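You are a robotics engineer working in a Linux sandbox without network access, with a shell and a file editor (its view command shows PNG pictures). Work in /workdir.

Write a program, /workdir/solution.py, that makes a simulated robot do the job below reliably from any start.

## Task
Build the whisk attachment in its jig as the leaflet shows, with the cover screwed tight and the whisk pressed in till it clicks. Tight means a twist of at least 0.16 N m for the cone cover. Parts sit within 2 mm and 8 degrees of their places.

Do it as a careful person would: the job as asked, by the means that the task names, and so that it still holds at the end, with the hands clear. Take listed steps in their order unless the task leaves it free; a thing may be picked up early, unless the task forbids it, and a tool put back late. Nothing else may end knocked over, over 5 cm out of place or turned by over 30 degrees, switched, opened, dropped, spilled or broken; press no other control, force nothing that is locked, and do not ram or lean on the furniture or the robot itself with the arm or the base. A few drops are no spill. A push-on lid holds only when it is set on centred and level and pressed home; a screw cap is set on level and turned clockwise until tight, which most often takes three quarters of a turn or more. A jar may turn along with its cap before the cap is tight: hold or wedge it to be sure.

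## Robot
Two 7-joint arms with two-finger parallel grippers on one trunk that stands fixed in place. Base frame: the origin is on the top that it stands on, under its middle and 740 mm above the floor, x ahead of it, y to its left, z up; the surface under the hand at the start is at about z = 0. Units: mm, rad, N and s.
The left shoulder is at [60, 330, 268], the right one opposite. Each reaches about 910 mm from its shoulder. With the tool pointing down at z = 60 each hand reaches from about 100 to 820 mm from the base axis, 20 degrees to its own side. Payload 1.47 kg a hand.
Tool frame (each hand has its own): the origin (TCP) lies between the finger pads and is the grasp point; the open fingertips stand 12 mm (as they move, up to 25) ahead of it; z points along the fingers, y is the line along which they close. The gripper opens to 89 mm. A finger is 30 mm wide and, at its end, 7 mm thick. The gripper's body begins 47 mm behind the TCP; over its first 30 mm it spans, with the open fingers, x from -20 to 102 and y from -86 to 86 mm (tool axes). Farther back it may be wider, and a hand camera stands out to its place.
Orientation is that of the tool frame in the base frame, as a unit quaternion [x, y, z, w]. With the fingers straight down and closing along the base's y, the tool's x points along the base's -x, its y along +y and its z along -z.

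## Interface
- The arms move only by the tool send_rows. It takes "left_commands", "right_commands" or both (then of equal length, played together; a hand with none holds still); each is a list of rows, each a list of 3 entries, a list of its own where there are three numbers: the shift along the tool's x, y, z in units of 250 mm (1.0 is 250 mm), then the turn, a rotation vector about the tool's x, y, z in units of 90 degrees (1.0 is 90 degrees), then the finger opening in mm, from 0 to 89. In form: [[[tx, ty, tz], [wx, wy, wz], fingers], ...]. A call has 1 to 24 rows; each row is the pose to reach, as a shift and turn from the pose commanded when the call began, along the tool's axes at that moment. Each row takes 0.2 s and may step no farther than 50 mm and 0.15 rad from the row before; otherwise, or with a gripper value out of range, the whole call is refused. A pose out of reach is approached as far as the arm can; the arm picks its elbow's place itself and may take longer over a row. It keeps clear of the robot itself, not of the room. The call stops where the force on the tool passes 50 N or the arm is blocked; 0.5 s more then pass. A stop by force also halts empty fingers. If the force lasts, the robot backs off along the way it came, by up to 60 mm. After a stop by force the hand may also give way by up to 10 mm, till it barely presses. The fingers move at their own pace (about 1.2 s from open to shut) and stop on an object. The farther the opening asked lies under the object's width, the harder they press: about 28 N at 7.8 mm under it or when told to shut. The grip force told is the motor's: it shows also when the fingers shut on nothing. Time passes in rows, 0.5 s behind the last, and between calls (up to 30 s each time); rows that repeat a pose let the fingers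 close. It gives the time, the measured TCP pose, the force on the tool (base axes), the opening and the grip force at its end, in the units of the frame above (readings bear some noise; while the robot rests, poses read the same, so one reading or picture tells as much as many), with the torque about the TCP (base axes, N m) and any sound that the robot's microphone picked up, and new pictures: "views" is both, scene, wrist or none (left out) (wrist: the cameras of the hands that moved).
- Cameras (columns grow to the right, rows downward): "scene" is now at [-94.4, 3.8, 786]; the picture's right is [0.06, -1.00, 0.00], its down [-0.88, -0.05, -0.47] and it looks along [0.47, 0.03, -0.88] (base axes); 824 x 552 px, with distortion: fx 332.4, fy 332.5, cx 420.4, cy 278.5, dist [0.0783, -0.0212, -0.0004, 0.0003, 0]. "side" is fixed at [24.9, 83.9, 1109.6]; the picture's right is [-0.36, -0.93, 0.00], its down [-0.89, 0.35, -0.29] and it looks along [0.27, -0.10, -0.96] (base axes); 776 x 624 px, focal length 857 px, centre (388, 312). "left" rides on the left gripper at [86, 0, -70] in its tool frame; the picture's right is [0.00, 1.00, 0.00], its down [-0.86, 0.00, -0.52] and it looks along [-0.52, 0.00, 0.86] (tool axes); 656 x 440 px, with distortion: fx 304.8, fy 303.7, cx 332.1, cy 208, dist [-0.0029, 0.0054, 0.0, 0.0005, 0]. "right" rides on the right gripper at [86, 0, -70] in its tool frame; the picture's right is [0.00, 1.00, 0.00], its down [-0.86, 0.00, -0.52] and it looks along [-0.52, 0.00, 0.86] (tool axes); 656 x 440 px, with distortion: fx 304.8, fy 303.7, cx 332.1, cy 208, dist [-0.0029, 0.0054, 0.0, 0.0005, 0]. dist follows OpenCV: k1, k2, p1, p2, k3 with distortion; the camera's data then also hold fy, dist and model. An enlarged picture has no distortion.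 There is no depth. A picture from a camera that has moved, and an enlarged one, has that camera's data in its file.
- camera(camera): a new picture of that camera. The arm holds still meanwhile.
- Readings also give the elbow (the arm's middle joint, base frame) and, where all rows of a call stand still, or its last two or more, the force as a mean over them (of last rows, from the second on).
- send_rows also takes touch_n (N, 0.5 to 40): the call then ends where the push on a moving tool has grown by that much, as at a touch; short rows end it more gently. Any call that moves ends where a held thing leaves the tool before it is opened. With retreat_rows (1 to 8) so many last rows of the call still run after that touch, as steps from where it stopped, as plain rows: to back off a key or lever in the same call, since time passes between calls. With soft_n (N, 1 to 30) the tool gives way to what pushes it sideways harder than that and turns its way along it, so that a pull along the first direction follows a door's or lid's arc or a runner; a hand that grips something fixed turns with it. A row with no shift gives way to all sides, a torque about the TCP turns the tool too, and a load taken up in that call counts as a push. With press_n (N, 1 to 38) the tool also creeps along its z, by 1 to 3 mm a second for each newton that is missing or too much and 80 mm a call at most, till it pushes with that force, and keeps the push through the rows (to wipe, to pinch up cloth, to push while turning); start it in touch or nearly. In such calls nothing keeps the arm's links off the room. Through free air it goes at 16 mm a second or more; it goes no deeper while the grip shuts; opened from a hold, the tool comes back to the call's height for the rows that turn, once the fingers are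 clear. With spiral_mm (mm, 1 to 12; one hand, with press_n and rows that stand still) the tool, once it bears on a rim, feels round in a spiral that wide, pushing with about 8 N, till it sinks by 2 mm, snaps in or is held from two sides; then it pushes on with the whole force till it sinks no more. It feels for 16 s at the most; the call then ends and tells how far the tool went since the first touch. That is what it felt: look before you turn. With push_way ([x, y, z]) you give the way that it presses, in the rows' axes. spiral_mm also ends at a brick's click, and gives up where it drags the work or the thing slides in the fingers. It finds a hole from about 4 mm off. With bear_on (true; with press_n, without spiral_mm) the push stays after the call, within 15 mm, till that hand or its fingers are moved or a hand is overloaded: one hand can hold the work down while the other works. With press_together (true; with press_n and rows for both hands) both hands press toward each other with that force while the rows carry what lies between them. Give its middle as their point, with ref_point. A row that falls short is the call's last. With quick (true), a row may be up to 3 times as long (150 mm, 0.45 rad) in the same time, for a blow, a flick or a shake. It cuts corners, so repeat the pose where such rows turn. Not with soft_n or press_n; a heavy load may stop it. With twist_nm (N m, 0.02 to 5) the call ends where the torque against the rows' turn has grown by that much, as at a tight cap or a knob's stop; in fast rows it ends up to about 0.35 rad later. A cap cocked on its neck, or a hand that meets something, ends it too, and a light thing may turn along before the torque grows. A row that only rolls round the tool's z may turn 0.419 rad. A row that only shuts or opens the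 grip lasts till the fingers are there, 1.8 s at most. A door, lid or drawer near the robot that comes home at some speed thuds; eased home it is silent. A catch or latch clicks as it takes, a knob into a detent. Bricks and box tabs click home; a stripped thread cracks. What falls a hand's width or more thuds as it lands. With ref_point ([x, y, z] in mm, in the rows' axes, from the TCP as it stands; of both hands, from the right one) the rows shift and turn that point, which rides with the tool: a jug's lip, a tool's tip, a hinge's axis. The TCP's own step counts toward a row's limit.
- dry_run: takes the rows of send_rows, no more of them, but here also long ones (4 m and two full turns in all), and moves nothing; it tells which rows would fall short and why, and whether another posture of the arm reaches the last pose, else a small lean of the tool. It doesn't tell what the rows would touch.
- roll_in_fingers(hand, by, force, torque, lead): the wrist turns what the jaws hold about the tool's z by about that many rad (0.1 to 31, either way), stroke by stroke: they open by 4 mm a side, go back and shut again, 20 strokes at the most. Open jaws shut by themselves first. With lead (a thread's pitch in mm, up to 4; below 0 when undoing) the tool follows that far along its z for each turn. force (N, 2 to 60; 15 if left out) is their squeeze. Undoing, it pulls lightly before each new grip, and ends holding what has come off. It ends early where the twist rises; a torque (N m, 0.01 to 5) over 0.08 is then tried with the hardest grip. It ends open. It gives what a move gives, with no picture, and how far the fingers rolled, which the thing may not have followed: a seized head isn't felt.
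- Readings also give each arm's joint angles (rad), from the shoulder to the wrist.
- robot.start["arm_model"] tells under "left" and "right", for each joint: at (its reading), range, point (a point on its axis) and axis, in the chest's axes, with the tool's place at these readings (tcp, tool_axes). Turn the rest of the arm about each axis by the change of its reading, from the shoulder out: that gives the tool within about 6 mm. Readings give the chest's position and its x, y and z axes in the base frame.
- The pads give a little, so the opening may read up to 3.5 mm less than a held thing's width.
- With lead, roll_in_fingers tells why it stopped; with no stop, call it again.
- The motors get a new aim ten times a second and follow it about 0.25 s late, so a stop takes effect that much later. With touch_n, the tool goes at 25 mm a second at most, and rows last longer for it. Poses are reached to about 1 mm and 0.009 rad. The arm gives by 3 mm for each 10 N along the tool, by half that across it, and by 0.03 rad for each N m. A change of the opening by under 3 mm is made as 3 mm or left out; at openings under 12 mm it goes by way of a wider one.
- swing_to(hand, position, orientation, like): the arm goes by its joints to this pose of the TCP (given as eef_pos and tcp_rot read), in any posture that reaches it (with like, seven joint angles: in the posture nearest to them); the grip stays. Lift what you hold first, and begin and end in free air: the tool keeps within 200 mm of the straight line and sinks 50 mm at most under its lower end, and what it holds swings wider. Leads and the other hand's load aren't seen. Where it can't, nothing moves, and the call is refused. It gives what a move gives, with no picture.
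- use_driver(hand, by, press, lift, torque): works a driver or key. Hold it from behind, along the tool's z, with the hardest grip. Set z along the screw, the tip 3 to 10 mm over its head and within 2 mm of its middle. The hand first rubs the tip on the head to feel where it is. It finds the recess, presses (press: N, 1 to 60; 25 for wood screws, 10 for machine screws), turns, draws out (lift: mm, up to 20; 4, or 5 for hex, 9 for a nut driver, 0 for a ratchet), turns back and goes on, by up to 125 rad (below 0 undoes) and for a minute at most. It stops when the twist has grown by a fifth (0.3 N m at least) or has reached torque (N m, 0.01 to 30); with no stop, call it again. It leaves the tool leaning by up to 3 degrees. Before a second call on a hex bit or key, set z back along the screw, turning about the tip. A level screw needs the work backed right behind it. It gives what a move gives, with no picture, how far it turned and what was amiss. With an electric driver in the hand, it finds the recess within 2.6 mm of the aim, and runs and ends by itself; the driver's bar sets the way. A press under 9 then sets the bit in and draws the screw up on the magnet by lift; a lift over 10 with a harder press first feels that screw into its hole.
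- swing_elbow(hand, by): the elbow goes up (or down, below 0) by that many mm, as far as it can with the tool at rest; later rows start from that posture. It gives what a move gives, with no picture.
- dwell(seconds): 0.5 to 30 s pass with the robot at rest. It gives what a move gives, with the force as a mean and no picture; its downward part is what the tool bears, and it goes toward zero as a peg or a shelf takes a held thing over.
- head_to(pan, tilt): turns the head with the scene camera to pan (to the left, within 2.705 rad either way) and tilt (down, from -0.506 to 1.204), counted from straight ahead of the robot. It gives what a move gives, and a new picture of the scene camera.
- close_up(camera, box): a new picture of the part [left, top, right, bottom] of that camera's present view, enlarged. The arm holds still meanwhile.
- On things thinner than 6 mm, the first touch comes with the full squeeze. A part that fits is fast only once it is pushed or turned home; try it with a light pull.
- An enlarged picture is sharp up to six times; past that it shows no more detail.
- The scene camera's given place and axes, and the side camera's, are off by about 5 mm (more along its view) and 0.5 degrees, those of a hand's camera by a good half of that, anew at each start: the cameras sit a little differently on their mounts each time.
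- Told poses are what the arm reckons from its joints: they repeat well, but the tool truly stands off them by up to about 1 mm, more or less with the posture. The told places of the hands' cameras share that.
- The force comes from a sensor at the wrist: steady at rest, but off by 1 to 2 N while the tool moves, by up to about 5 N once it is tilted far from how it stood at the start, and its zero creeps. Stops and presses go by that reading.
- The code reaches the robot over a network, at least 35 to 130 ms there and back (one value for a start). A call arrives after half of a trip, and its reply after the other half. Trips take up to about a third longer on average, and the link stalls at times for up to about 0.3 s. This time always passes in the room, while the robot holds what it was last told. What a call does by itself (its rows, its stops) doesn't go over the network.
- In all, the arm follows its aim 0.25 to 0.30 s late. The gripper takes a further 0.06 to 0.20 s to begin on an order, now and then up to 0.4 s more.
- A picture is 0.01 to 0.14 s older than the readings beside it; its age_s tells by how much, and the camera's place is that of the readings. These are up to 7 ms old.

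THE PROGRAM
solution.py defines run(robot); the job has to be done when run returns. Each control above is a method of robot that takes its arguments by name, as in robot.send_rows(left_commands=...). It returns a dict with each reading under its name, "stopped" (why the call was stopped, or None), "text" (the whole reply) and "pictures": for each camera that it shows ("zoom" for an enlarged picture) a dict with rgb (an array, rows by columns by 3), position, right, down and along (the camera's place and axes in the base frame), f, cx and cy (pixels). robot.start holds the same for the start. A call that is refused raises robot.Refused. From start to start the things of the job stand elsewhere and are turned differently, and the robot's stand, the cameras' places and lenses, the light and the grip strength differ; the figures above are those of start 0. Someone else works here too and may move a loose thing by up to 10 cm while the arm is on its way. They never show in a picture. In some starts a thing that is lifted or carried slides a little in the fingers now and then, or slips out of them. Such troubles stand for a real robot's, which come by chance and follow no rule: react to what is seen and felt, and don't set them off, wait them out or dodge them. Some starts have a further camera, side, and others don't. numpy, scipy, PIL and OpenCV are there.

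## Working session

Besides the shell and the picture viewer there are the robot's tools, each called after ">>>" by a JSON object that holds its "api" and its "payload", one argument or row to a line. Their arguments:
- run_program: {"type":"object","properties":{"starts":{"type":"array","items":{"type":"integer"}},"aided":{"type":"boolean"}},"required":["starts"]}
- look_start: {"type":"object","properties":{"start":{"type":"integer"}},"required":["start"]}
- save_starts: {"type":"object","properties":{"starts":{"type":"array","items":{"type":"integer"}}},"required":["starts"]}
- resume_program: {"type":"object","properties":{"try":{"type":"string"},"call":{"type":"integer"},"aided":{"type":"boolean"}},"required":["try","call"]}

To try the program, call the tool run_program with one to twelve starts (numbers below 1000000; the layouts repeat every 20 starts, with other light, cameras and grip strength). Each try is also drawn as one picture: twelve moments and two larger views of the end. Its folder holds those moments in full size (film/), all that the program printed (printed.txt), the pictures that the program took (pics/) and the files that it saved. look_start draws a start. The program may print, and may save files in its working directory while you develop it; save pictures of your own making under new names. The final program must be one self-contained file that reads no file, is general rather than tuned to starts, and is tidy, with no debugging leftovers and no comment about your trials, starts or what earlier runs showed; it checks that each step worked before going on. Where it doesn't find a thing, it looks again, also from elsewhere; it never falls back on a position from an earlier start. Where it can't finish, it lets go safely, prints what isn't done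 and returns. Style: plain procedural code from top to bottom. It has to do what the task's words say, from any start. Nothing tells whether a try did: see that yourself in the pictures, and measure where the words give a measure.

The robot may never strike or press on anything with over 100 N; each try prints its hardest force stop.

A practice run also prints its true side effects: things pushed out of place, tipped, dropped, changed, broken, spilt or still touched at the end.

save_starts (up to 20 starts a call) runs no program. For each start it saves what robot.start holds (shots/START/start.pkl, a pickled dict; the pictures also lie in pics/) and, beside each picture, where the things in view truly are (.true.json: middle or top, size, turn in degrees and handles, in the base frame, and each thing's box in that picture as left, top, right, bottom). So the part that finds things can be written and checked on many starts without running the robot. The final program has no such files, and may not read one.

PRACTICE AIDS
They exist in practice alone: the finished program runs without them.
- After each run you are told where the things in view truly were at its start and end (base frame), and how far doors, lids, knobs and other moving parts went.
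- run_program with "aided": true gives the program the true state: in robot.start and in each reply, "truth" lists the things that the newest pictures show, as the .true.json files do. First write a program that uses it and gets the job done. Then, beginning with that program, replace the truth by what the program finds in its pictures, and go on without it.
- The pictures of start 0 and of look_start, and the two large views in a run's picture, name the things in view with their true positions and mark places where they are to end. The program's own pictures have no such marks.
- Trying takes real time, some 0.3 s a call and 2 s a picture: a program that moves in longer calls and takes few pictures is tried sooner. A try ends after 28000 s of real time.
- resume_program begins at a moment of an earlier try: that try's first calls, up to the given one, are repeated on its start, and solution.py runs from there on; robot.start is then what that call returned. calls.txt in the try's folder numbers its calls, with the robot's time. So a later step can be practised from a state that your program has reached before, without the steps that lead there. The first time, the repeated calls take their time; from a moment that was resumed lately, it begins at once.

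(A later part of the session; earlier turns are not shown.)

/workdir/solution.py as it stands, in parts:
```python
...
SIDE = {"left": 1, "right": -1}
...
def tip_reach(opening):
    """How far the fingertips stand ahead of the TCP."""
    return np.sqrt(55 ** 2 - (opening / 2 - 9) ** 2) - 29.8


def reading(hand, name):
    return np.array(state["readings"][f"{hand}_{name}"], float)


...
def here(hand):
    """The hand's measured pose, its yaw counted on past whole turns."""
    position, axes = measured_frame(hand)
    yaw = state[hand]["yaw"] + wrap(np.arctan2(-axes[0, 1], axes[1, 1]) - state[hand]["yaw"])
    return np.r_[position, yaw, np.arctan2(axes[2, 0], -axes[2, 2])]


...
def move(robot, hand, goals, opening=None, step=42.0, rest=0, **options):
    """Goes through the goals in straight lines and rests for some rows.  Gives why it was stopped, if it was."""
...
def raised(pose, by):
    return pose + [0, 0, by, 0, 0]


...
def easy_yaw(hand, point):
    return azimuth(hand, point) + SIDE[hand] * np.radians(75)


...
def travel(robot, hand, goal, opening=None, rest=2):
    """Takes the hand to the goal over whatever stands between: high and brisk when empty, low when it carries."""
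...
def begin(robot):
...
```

View /workdir/tmp/m.jpg

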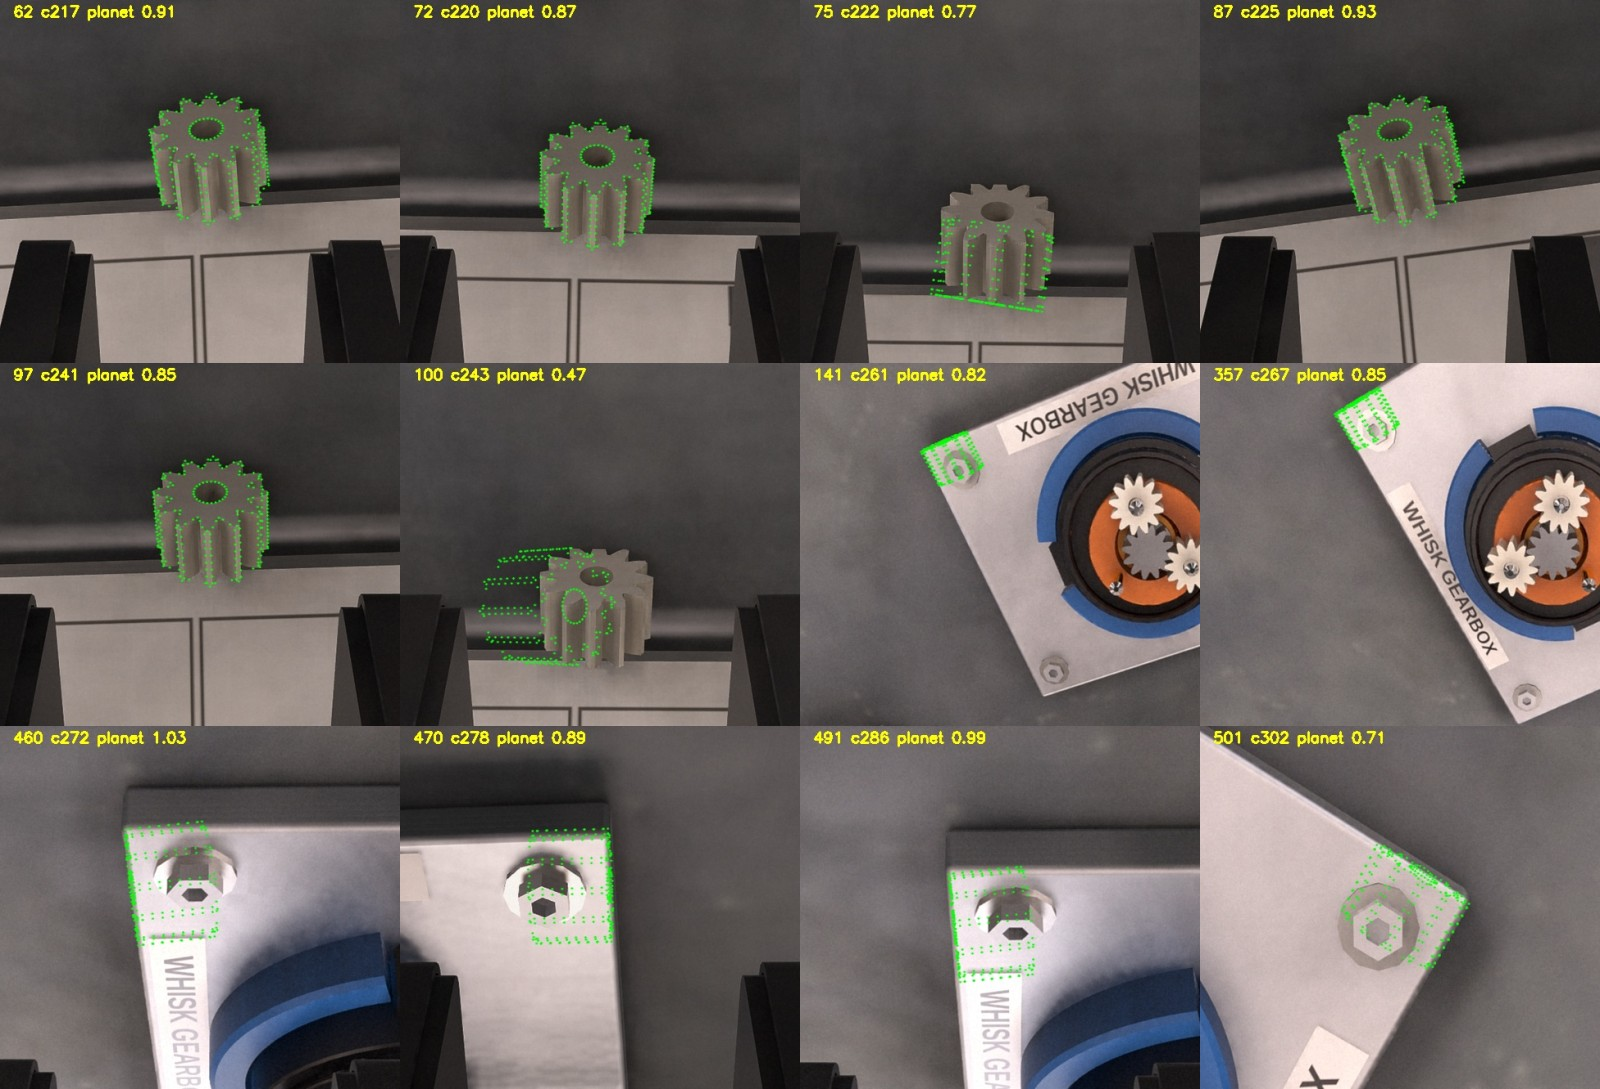

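```bash
cd /workdir && cat dev/build.py && python - <<'E'
import json,glob
print(open(glob.glob('shots/0/pics/*scene.true.json')[0]).read()[:700])
E
cat > tmp/probe.py <<'E'

def run(robot):
    begin(robot)
    t = robot.start["truth"]
    things = t if isinstance(t, list) else t["things"]
    pts = np.array([(x.get("middle") or x.get("top"))[:2] + [100 if "whisk" in x["name"] else 45] for x in things if "leaflet" not in x["name"]], float)
    for hand, side in SIDE.items():
        move(robot, hand, [np.array([330, 460 * side, 320, 1.3 * side, 0])])
    for hand, side in SIDE.items():
        out = []
        for want in ((200, 150 * side), (440, 150 * side), (250, -150 * side), (380, 380 * side)):
            spots = [np.array([x, y]) for x in range(160, 470, 10) for y in range(-400, 420, 10)]
            spots = [s for s in spots if (np.linalg.norm(pts[:, :2] - s, axis=1) - pts[:, 2]).min() > 15 and np.linalg.norm(s - [350, 0]) > 140]
            s = min(spots, key=lambda s: np.linalg.norm(s - want))
            yaw = easy_yaw(hand, s)
            travel(robot, hand, np.r_[s, 200, yaw, 0], 34)
            move(robot, hand, [np.r_[s, 31, yaw, 0]], 34, step=30, rest=2)
            move(robot, hand, [np.r_[s, 19, yaw, 0]], 34, step=2, touch_n=3)
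            z, f = here(hand)[2], reading(hand, "wrist_force")[2]
            move(robot, hand, [raised(here(hand), 4.5)], step=2.5)
            out.append(f"{s} tip {z - tip_reach(34):.1f} F{f:.1f} up {here(hand)[2] - z:.1f}")
            move(robot, hand, [raised(here(hand), 170)])
        print(hand, "; ".join(out))
        move(robot, hand, [np.array([330, 460 * side, 320, 1.3 * side, 0])])
E
cat dev/src/*.py tmp/probe.py > solution.py
```

```text
import sys,glob,base64,zlib
# build.py [extra.py ...] [--resume run call] [--final]
a=sys.argv[1:]
src=''.join(open(f).read() for f in sorted(glob.glob('/workdir/dev/src/*.py')))
if '--final' in a:
    open('/workdir/solution.py','w').write(src.rstrip()+'\n'); sys.exit()
res='None'
if '--resume' in a:
    i=a.index('--resume'); run,call=a[i+1],int(a[i+2]); del a[i:i+3]
    res=repr((call,base64.b64encode(zlib.compress(open(glob.glob(f'/workdir/runs/{run}*')[0]+f'/state_{call}.pkl','rb').read())).decode()))
open('/workdir/solution.py','w').write(src+''.join(open(f).read() for f in a)+f'\nRESUME = {res}\n'+open('/workdir/dev/debug.py').read())
{"time_s": 0.0, "things": [{"name": "gearbox cup", "centre": [160.0, -28.0, 12.0], "size": [65.0, 58.0, 24.0], "yaw": -45.0, "tilt": 0, "foot_top_z": [0.0, 24.0], "box": [426, 324, 450, 349]}, {"name": "wide bush", "centre": [462.0, 75.0, 4.0], "size": [20.0, 20.0, 9.0], "yaw": -163.0, "tilt": 0, "foot_top_z": [0.0, 9.0], "box": [403, 229, 410, 237]}, {"name": "sun pinion", "centre": [327.0, -235.0, 15.0], "size": [15.0, 15.0, 29.0], "yaw": -82.0, "tilt": 0, "foot_top_z": [0.0, 29.0], "box": [517, 274, 524, 283]}, {"name": "planet carrier", "centre": [359.0, 106.0, 11.0], "size": [37.0, 37.0, 23.0], "yaw": -119.0, "tilt": 0, "foot_top_z": [0.0, 23.0], "box": [385, 256, 398, 270]}, {"name":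 "
```

>>> {"api": "run_program", "payload": {
  "starts": [220,221,222,223,225,228],
  "aided": true
}}

```text
start 220: the program crashed; ended at 0 s after 0 calls; force stops 0; side effects: none; picture: runs/050_start220/film.png
truly, at the start (base frame, mm): gearbox cup middle [160.0, -28.0, 12.0], turned -45.0 degrees; wide bush middle [462.0, 75.0, 4.0], turned -163.0 degrees; sun pinion middle [327.0, -234.0, 15.0], turned -82.0 degrees; planet carrier middle [359.0, 106.0, 11.0], turned -119.0 degrees; planet gear middle [468.0, -50.0, 5.0], turned -40.0 degrees; planet gear middle [296.0, -136.0, 5.0], turned 113.0 degrees; planet gear middle [281.0, 22.0, 5.0], turned 93.0 degrees; ring gear middle [319.0, 199.0, 9.0], turned -178.0 degrees; output spindle middle [414.0, -417.0, 20.0], turned -125.0 degrees; spacer middle [372.0, -224.0, 4.0], turned 25.0 degrees; spindle bearing middle [235.0, -124.0, 4.0], turned -3.0 degrees; cone cover middle [225.0, 302.0, 26.0], turned -8.0 degrees; splash seal middle [335.0, 258.0, 4.0], turned -2.0 degrees; balloon whisk middle [540.0, -338.0, 16.0], turned 64.0 degrees; whisk holder middle [450.0, -250.0, 8.0], turned -90.0 degrees; leaflet middle [626.0, -1.0, 133.0], turned -92.0 degrees
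truly, at the end (base frame, mm): gearbox cup middle [160.0, -28.0, 12.0], turned -45.0 degrees; wide bush middle [462.0, 75.0, 4.0], turned -163.0 degrees; sun pinion middle [327.0, -234.0, 15.0], turned -82.0 degrees; planet carrier middle [359.0, 106.0, 11.0], turned -119.0 degrees; planet gear middle [468.0, -50.0, 5.0], turned -40.0 degrees; planet gear middle [296.0, -136.0, 5.0], turned 113.0 degrees; planet gear middle [281.0, 22.0, 5.0], turned 93.0 degrees; ring gear middle [319.0, 199.0, 9.0], turned -178.0 degrees; output spindle middle [414.0, -417.0, 20.0], turned -125.0 degrees; spacer middle [372.0, -224.0, 4.0], turned 25.0 degrees; spindle bearing middle [235.0, -124.0, 4.0], turned -3.0 degrees; cone cover middle [225.0, 302.0, 26.0], turned -8.0 degrees; splash seal middle [335.0, 258.0, 4.0], turned -2.0 degrees; balloon whisk middle [540.0, -338.0, 16.0], turned 64.0 degrees; whisk holder middle [450.0, -250.0, 8.0], turned -90.0 degrees; leaflet middle [626.0, -1.0, 133.0], turned -92.0 degrees
Traceback (most recent call last):
  File "solution.py", line 2046, in run
    pts = np.array([(x.get("middle") or x.get("top"))[:2] + [100 if "whisk" in x["name"] else 45] for x in things if "leaflet" not in x["name"]], float)
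                    ~~~~~~~~~~~~~~~~~~~~~~~~~~~~~~~~~^^^^
TypeError: 'NoneType' object is not subscriptable

start 221: the program crashed; ended at 0 s after 0 calls; force stops 0; side effects: none; picture: runs/050_start221/film.png
truly, at the start (base frame, mm): gearbox cup middle [363.0, 392.0, 12.0], turned 92.0 degrees; wide bush middle [269.0, 265.0, 4.0], turned 97.0 degrees; sun pinion middle [277.0, -167.0, 15.0], turned -82.0 degrees; planet carrier middle [450.0, 150.0, 11.0], turned 101.0 degrees; planet gear middle [277.0, 204.0, 5.0], turned -97.0 degrees; planet gear middle [286.0, 149.0, 5.0], turned -78.0 degrees; planet gear middle [327.0, 172.0, 5.0], turned -171.0 degrees; ring gear middle [474.0, 73.0, 9.0], turned 127.0 degrees; output spindle middle [146.0, 172.0, 20.0], turned 132.0 degrees; spacer middle [292.0, -28.0, 4.0], turned 6.0 degrees; spindle bearing middle [287.0, 52.0, 4.0], turned -168.0 degrees; cone cover middle [341.0, 225.0, 26.0], turned 2.0 degrees; splash seal middle [185.0, -17.0, 4.0], turned -27.0 degrees; balloon whisk middle [459.0, -20.0, 15.0], turned 106.0 degrees; leaflet middle [624.0, 70.0, 133.0], turned -90.0 degrees; whisk holder middle [450.0, -150.0, 8.0], turned -90.0 degrees
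truly, at the end (base frame, mm): gearbox cup middle [363.0, 392.0, 12.0], turned 92.0 degrees; wide bush middle [269.0, 265.0, 4.0], turned 97.0 degrees; sun pinion middle [277.0, -167.0, 15.0], turned -82.0 degrees; planet carrier middle [450.0, 150.0, 11.0], turned 101.0 degrees; planet gear middle [277.0, 204.0, 5.0], turned -97.0 degrees; planet gear middle [286.0, 149.0, 5.0], turned -78.0 degrees; planet gear middle [327.0, 172.0, 5.0], turned -171.0 degrees; ring gear middle [474.0, 73.0, 9.0], turned 127.0 degrees; output spindle middle [146.0, 172.0, 20.0], turned 132.0 degrees; spacer middle [292.0, -28.0, 4.0], turned 6.0 degrees; spindle bearing middle [287.0, 52.0, 4.0], turned -168.0 degrees; cone cover middle [341.0, 225.0, 26.0], turned 2.0 degrees; splash seal middle [185.0, -17.0, 4.0], turned -27.0 degrees; balloon whisk middle [459.0, -20.0, 15.0], turned 106.0 degrees; leaflet middle [624.0, 70.0, 133.0], turned -90.0 degrees; whisk holder middle [450.0, -150.0, 8.0], turned -90.0 degrees
Traceback (most recent call last):
  File "solution.py", line 2046, in run
    pts = np.array([(x.get("middle") or x.get("top"))[:2] + [100 if "whisk" in x["name"] else 45] for x in things if "leaflet" not in x["name"]], float)
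                    ~~~~~~~~~~~~~~~~~~~~~~~~~~~~~~~~~^^^^
TypeError: 'NoneType' object is not subscriptable

start 222: the program crashed; ended at 0 s after 0 calls; force stops 0; side effects: none; picture: runs/050_start222/film.png
truly, at the start (base frame, mm): gearbox cup middle [198.0, 217.0, 12.0], turned -90.0 degrees; wide bush middle [186.0, 54.0, 4.0], turned 87.0 degrees; sun pinion middle [272.0, 46.0, 15.0], turned -145.0 degrees; planet carrier middle [451.0, 190.0, 11.0], turned 77.0 degrees; planet gear middle [460.0, 117.0, 5.0], turned -28.0 degrees; planet gear middle [473.0, -49.0, 5.0], turned -128.0 degrees; planet gear middle [279.0, -63.0, 5.0], turned 38.0 degrees; ring gear middle [296.0, 257.0, 9.0], turned -164.0 degrees; output spindle middle [217.0, -174.0, 20.0], turned 88.0 degrees; spacer middle [459.0, 81.0, 4.0], turned 24.0 degrees; spindle bearing middle [362.0, -97.0, 4.0], turned 165.0 degrees; cone cover middle [355.0, 355.0, 26.0], turned 147.0 degrees; splash seal middle [125.0, 242.0, 4.0], turned 154.0 degrees; balloon whisk middle [339.0, -204.0, 15.0], turned 165.0 degrees; leaflet middle [632.0, 13.0, 133.0], turned -90.0 degrees; whisk holder middle [450.0, -200.0, 8.0], turned -90.0 degrees
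truly, at the end (base frame, mm): gearbox cup middle [198.0, 217.0, 12.0], turned -90.0 degrees; wide bush middle [186.0, 54.0, 4.0], turned 87.0 degrees; sun pinion middle [272.0, 46.0, 15.0], turned -145.0 degrees; planet carrier middle [451.0, 190.0, 11.0], turned 77.0 degrees; planet gear middle [460.0, 117.0, 5.0], turned -28.0 degrees; planet gear middle [473.0, -49.0, 5.0], turned -128.0 degrees; planet gear middle [279.0, -63.0, 5.0], turned 38.0 degrees; ring gear middle [296.0, 257.0, 9.0], turned -164.0 degrees; output spindle middle [217.0, -174.0, 20.0], turned 88.0 degrees; spacer middle [459.0, 81.0, 4.0], turned 24.0 degrees; spindle bearing middle [362.0, -97.0, 4.0], turned 165.0 degrees; cone cover middle [355.0, 355.0, 26.0], turned 147.0 degrees; splash seal middle [125.0, 242.0, 4.0], turned 154.0 degrees; balloon whisk middle [339.0, -204.0, 15.0], turned 165.0 degrees; leaflet middle [632.0, 13.0, 133.0], turned -90.0 degrees; whisk holder middle [450.0, -200.0, 8.0], turned -90.0 degrees
Traceback (most recent call last):
  File "solution.py", line 2046, in run
    pts = np.array([(x.get("middle") or x.get("top"))[:2] + [100 if "whisk" in x["name"] else 45] for x in things if "leaflet" not in x["name"]], float)
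                    ~~~~~~~~~~~~~~~~~~~~~~~~~~~~~~~~~^^^^
TypeError: 'NoneType' object is not subscriptable

start 223: the program crashed; ended at 0 s after 0 calls; force stops 0; side effects: none; picture: runs/050_start223/film.png
truly, at the start (base frame, mm): gearbox cup middle [149.0, 206.0, 12.0], turned 130.0 degrees; wide bush middle [355.0, 203.0, 4.0], turned -149.0 degrees; sun pinion middle [187.0, -11.0, 15.0], turned 89.0 degrees; planet carrier middle [271.0, -147.0, 11.0], turned -33.0 degrees; planet gear middle [199.0, 41.0, 5.0], turned -129.0 degrees; planet gear middle [336.0, 118.0, 5.0], turned 177.0 degrees; planet gear middle [215.0, -174.0, 5.0], turned -29.0 degrees; ring gear middle [289.0, 234.0, 9.0], turned 97.0 degrees; output spindle middle [255.0, 154.0, 20.0], turned 115.0 degrees; spacer middle [380.0, -15.0, 4.0], turned -27.0 degrees; spindle bearing middle [136.0, -262.0, 4.0], turned 167.0 degrees; cone cover middle [97.0, 53.0, 26.0], turned -169.0 degrees; splash seal middle [375.0, 295.0, 4.0], turned -77.0 degrees; balloon whisk middle [322.0, 59.0, 21.0], turned -180.0 degrees; leaflet middle [533.0, 25.0, 133.0], turned -91.0 degrees; whisk holder middle [350.0, -200.0, 8.0], turned -90.0 degrees
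truly, at the end (base frame, mm): gearbox cup middle [149.0, 206.0, 12.0], turned 130.0 degrees; wide bush middle [355.0, 203.0, 4.0], turned -149.0 degrees; sun pinion middle [187.0, -11.0, 15.0], turned 89.0 degrees; planet carrier middle [271.0, -147.0, 11.0], turned -33.0 degrees; planet gear middle [199.0, 41.0, 5.0], turned -129.0 degrees; planet gear middle [336.0, 118.0, 5.0], turned 177.0 degrees; planet gear middle [215.0, -174.0, 5.0], turned -29.0 degrees; ring gear middle [289.0, 234.0, 9.0], turned 97.0 degrees; output spindle middle [255.0, 154.0, 20.0], turned 115.0 degrees; spacer middle [380.0, -15.0, 4.0], turned -27.0 degrees; spindle bearing middle [136.0, -262.0, 4.0], turned 167.0 degrees; cone cover middle [97.0, 53.0, 26.0], turned -169.0 degrees; splash seal middle [375.0, 295.0, 4.0], turned -77.0 degrees; balloon whisk middle [322.0, 59.0, 21.0], turned -180.0 degrees; leaflet middle [533.0, 25.0, 133.0], turned -91.0 degrees; whisk holder middle [350.0, -200.0, 8.0], turned -90.0 degrees
Traceback (most recent call last):
  File "solution.py", line 2046, in run
    pts = np.array([(x.get("middle") or x.get("top"))[:2] + [100 if "whisk" in x["name"] else 45] for x in things if "leaflet" not in x["name"]], float)
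                    ~~~~~~~~~~~~~~~~~~~~~~~~~~~~~~~~~^^^^
TypeError: 'NoneType' object is not subscriptable

start 225: the program crashed; ended at 0 s after 0 calls; force stops 0; side effects: none; picture: runs/050_start225/film.png
truly, at the start (base frame, mm): gearbox cup middle [149.0, 31.0, 12.0], turned 2.0 degrees; wide bush middle [229.0, 178.0, 4.0], turned -176.0 degrees; sun pinion middle [334.0, -347.0, 15.0], turned 149.0 degrees; planet carrier middle [151.0, -128.0, 11.0], turned 30.0 degrees; planet gear middle [437.0, -343.0, 5.0], turned -62.0 degrees; planet gear middle [518.0, -266.0, 5.0], turned -175.0 degrees; planet gear middle [452.0, -375.0, 5.0], turned 90.0 degrees; ring gear middle [252.0, -14.0, 9.0], turned 172.0 degrees; output spindle middle [637.0, -396.0, 20.0], turned -33.0 degrees; spacer middle [255.0, -323.0, 4.0], turned 112.0 degrees; spindle bearing middle [338.0, -255.0, 4.0], turned -112.0 degrees; cone cover middle [232.0, -162.0, 26.0], turned 126.0 degrees; splash seal middle [304.0, 20.0, 4.0], turned 31.0 degrees; balloon whisk middle [342.0, -483.0, 15.0], turned -177.0 degrees; leaflet middle [555.0, 39.0, 133.0], turned -41.0 degrees; whisk holder middle [601.0, -247.0, 8.0], turned -45.0 degrees
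truly, at the end (base frame, mm): gearbox cup middle [149.0, 31.0, 12.0], turned 2.0 degrees; wide bush middle [229.0, 178.0, 4.0], turned -176.0 degrees; sun pinion middle [334.0, -347.0, 15.0], turned 149.0 degrees; planet carrier middle [151.0, -128.0, 11.0], turned 30.0 degrees; planet gear middle [437.0, -343.0, 5.0], turned -62.0 degrees; planet gear middle [518.0, -266.0, 5.0], turned -175.0 degrees; planet gear middle [452.0, -375.0, 5.0], turned 90.0 degrees; ring gear middle [252.0, -14.0, 9.0], turned 172.0 degrees; output spindle middle [637.0, -396.0, 20.0], turned -33.0 degrees; spacer middle [255.0, -323.0, 4.0], turned 112.0 degrees; spindle bearing middle [338.0, -255.0, 4.0], turned -112.0 degrees; cone cover middle [232.0, -162.0, 26.0], turned 126.0 degrees; splash seal middle [304.0, 20.0, 4.0], turned 31.0 degrees; balloon whisk middle [342.0, -483.0, 15.0], turned -177.0 degrees; leaflet middle [555.0, 39.0, 133.0], turned -41.0 degrees; whisk holder middle [601.0, -247.0, 8.0], turned -45.0 degrees
Traceback (most recent call last):
  File "solution.py", line 2046, in run
    pts = np.array([(x.get("middle") or x.get("top"))[:2] + [100 if "whisk" in x["name"] else 45] for x in things if "leaflet" not in x["name"]], float)
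                    ~~~~~~~~~~~~~~~~~~~~~~~~~~~~~~~~~^^^^
TypeError: 'NoneType' object is not subscriptable

start 228: the program crashed; ended at 0 s after 0 calls; force stops 0; side effects: none; picture: runs/050_start228/film.png
truly, at the start (base frame, mm): gearbox cup middle [119.0, 112.0, 12.0], turned 118.0 degrees; wide bush middle [255.0, 61.0, 4.0], turned 73.0 degrees; sun pinion middle [468.0, 93.0, 15.0], turned -116.0 degrees; planet carrier middle [252.0, 401.0, 11.0], turned 81.0 degrees; planet gear middle [365.0, -53.0, 5.0], turned 168.0 degrees; planet gear middle [425.0, -59.0, 5.0], turned 98.0 degrees; planet gear middle [235.0, -5.0, 5.0], turned 91.0 degrees; ring gear middle [219.0, 231.0, 9.0], turned 88.0 degrees; output spindle middle [359.0, -157.0, 20.0], turned 48.0 degrees; spacer middle [447.0, -256.0, 4.0], turned -22.0 degrees; spindle bearing middle [302.0, -108.0, 4.0], turned 28.0 degrees; cone cover middle [448.0, 335.0, 26.0], turned 33.0 degrees; splash seal middle [237.0, 168.0, 4.0], turned 34.0 degrees; balloon whisk middle [490.0, -271.0, 16.0], turned 71.0 degrees; whisk holder middle [450.0, -150.0, 8.0], turned -90.0 degrees; leaflet middle [625.0, 123.0, 133.0], turned -90.0 degrees
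truly, at the end (base frame, mm): gearbox cup middle [119.0, 112.0, 12.0], turned 118.0 degrees; wide bush middle [255.0, 61.0, 4.0], turned 73.0 degrees; sun pinion middle [468.0, 93.0, 15.0], turned -116.0 degrees; planet carrier middle [252.0, 401.0, 11.0], turned 81.0 degrees; planet gear middle [365.0, -53.0, 5.0], turned 168.0 degrees; planet gear middle [425.0, -59.0, 5.0], turned 98.0 degrees; planet gear middle [235.0, -5.0, 5.0], turned 91.0 degrees; ring gear middle [219.0, 231.0, 9.0], turned 88.0 degrees; output spindle middle [359.0, -157.0, 20.0], turned 48.0 degrees; spacer middle [447.0, -256.0, 4.0], turned -22.0 degrees; spindle bearing middle [302.0, -108.0, 4.0], turned 28.0 degrees; cone cover middle [448.0, 335.0, 26.0], turned 33.0 degrees; splash seal middle [237.0, 168.0, 4.0], turned 34.0 degrees; balloon whisk middle [490.0, -271.0, 16.0], turned 71.0 degrees; whisk holder middle [450.0, -150.0, 8.0], turned -90.0 degrees; leaflet middle [625.0, 123.0, 133.0], turned -90.0 degrees
Traceback (most recent call last):
  File "solution.py", line 2046, in run
    pts = np.array([(x.get("middle") or x.get("top"))[:2] + [100 if "whisk" in x["name"] else 45] for x in things if "leaflet" not in x["name"]], float)
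                    ~~~~~~~~~~~~~~~~~~~~~~~~~~~~~~~~~^^^^
TypeError: 'NoneType' object is not subscriptable
```

```bash
cd /workdir; ls; ls dev dev/src; wc -l dev/src/*; cat tmp/probe.py
```

```text
__pycache__
dev
log.txt
pics
runs
shots
solution.py
start0
tmp
dev:
build.py
cal0.py
cal1.py
dataset.py
debug.py
drops.py
e1.py
e2.py
e3.py
e4.py
ed.py
geo.py
kin.py
lg.sh
lib0.py
lint.py
mock.py
mock_extra.py
mont.py
overview.py
prof.py
refine.py
refine2.py
replay.py
show.py
src
src_bak1
src_bak10
src_bak2
src_bak3
src_bak4
src_bak5
src_bak6
src_bak7
src_bak8
src_bak9
story.sh
sv.py
t_close.py
t_gear.py
t_scene.py
t_whisk.py
t_wide.py
truth.py
vis0.py
wh.py
x1.py
x10.py
x11.py
x12.py
x13.py
x14.py
x2.py
x3.py
x4.py
x5.py
x6.py
x7.py
x8.py
x9.py

dev/src:
10_models.py
20_vision.py
30_motion.py
40_room.py
50_find.py
60_steps.py
70_job.py
   296 dev/src/10_models.py
   195 dev/src/20_vision.py
   148 dev/src/30_motion.py
   188 dev/src/40_room.py
   459 dev/src/50_find.py
   645 dev/src/60_steps.py
   109 dev/src/70_job.py
  2040 total

def run(robot):
    begin(robot)
    t = robot.start["truth"]
    things = t if isinstance(t, list) else t["things"]
    pts = np.array([(x.get("middle") or x.get("top"))[:2] + [100 if "whisk" in x["name"] else 45] for x in things if "leaflet" not in x["name"]], float)
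    for hand, side in SIDE.items():
        move(robot, hand, [np.array([330, 460 * side, 320, 1.3 * side, 0])])
    for hand, side in SIDE.items():
        out = []
        for want in ((200, 150 * side), (440, 150 * side), (250, -150 * side), (380, 380 * side)):
            spots = [np.array([x, y]) for x in range(160, 470, 10) for y in range(-400, 420, 10)]
            spots = [s for s in spots if (np.linalg.norm(pts[:, :2] - s, axis=1) - pts[:, 2]).min() > 15 and np.linalg.norm(s - [350, 0]) > 140]
            s = min(spots, key=lambda s: np.linalg.norm(s - want))
            yaw = easy_yaw(hand, s)
            travel(robot, hand, np.r_[s, 200, yaw, 0], 34)
            move(robot, hand, [np.r_[s, 31, yaw, 0]], 34, step=30, rest=2)
            move(robot, hand, [np.r_[s, 19, yaw, 0]], 34, step=2, touch_n=3)
            z, f = here(hand)[2], reading(hand, "wrist_force")[2]
            move(robot, hand, [raised(here(hand), 4.5)], step=2.5)
            out.append(f"{s} tip {z - tip_reach(34):.1f} F{f:.1f} up {here(hand)[2] - z:.1f}")
            move(robot, hand, [raised(here(hand), 170)])
        print(hand, "; ".join(out))
        move(robot, hand, [np.array([330, 460 * side, 320, 1.3 * side, 0])])
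```

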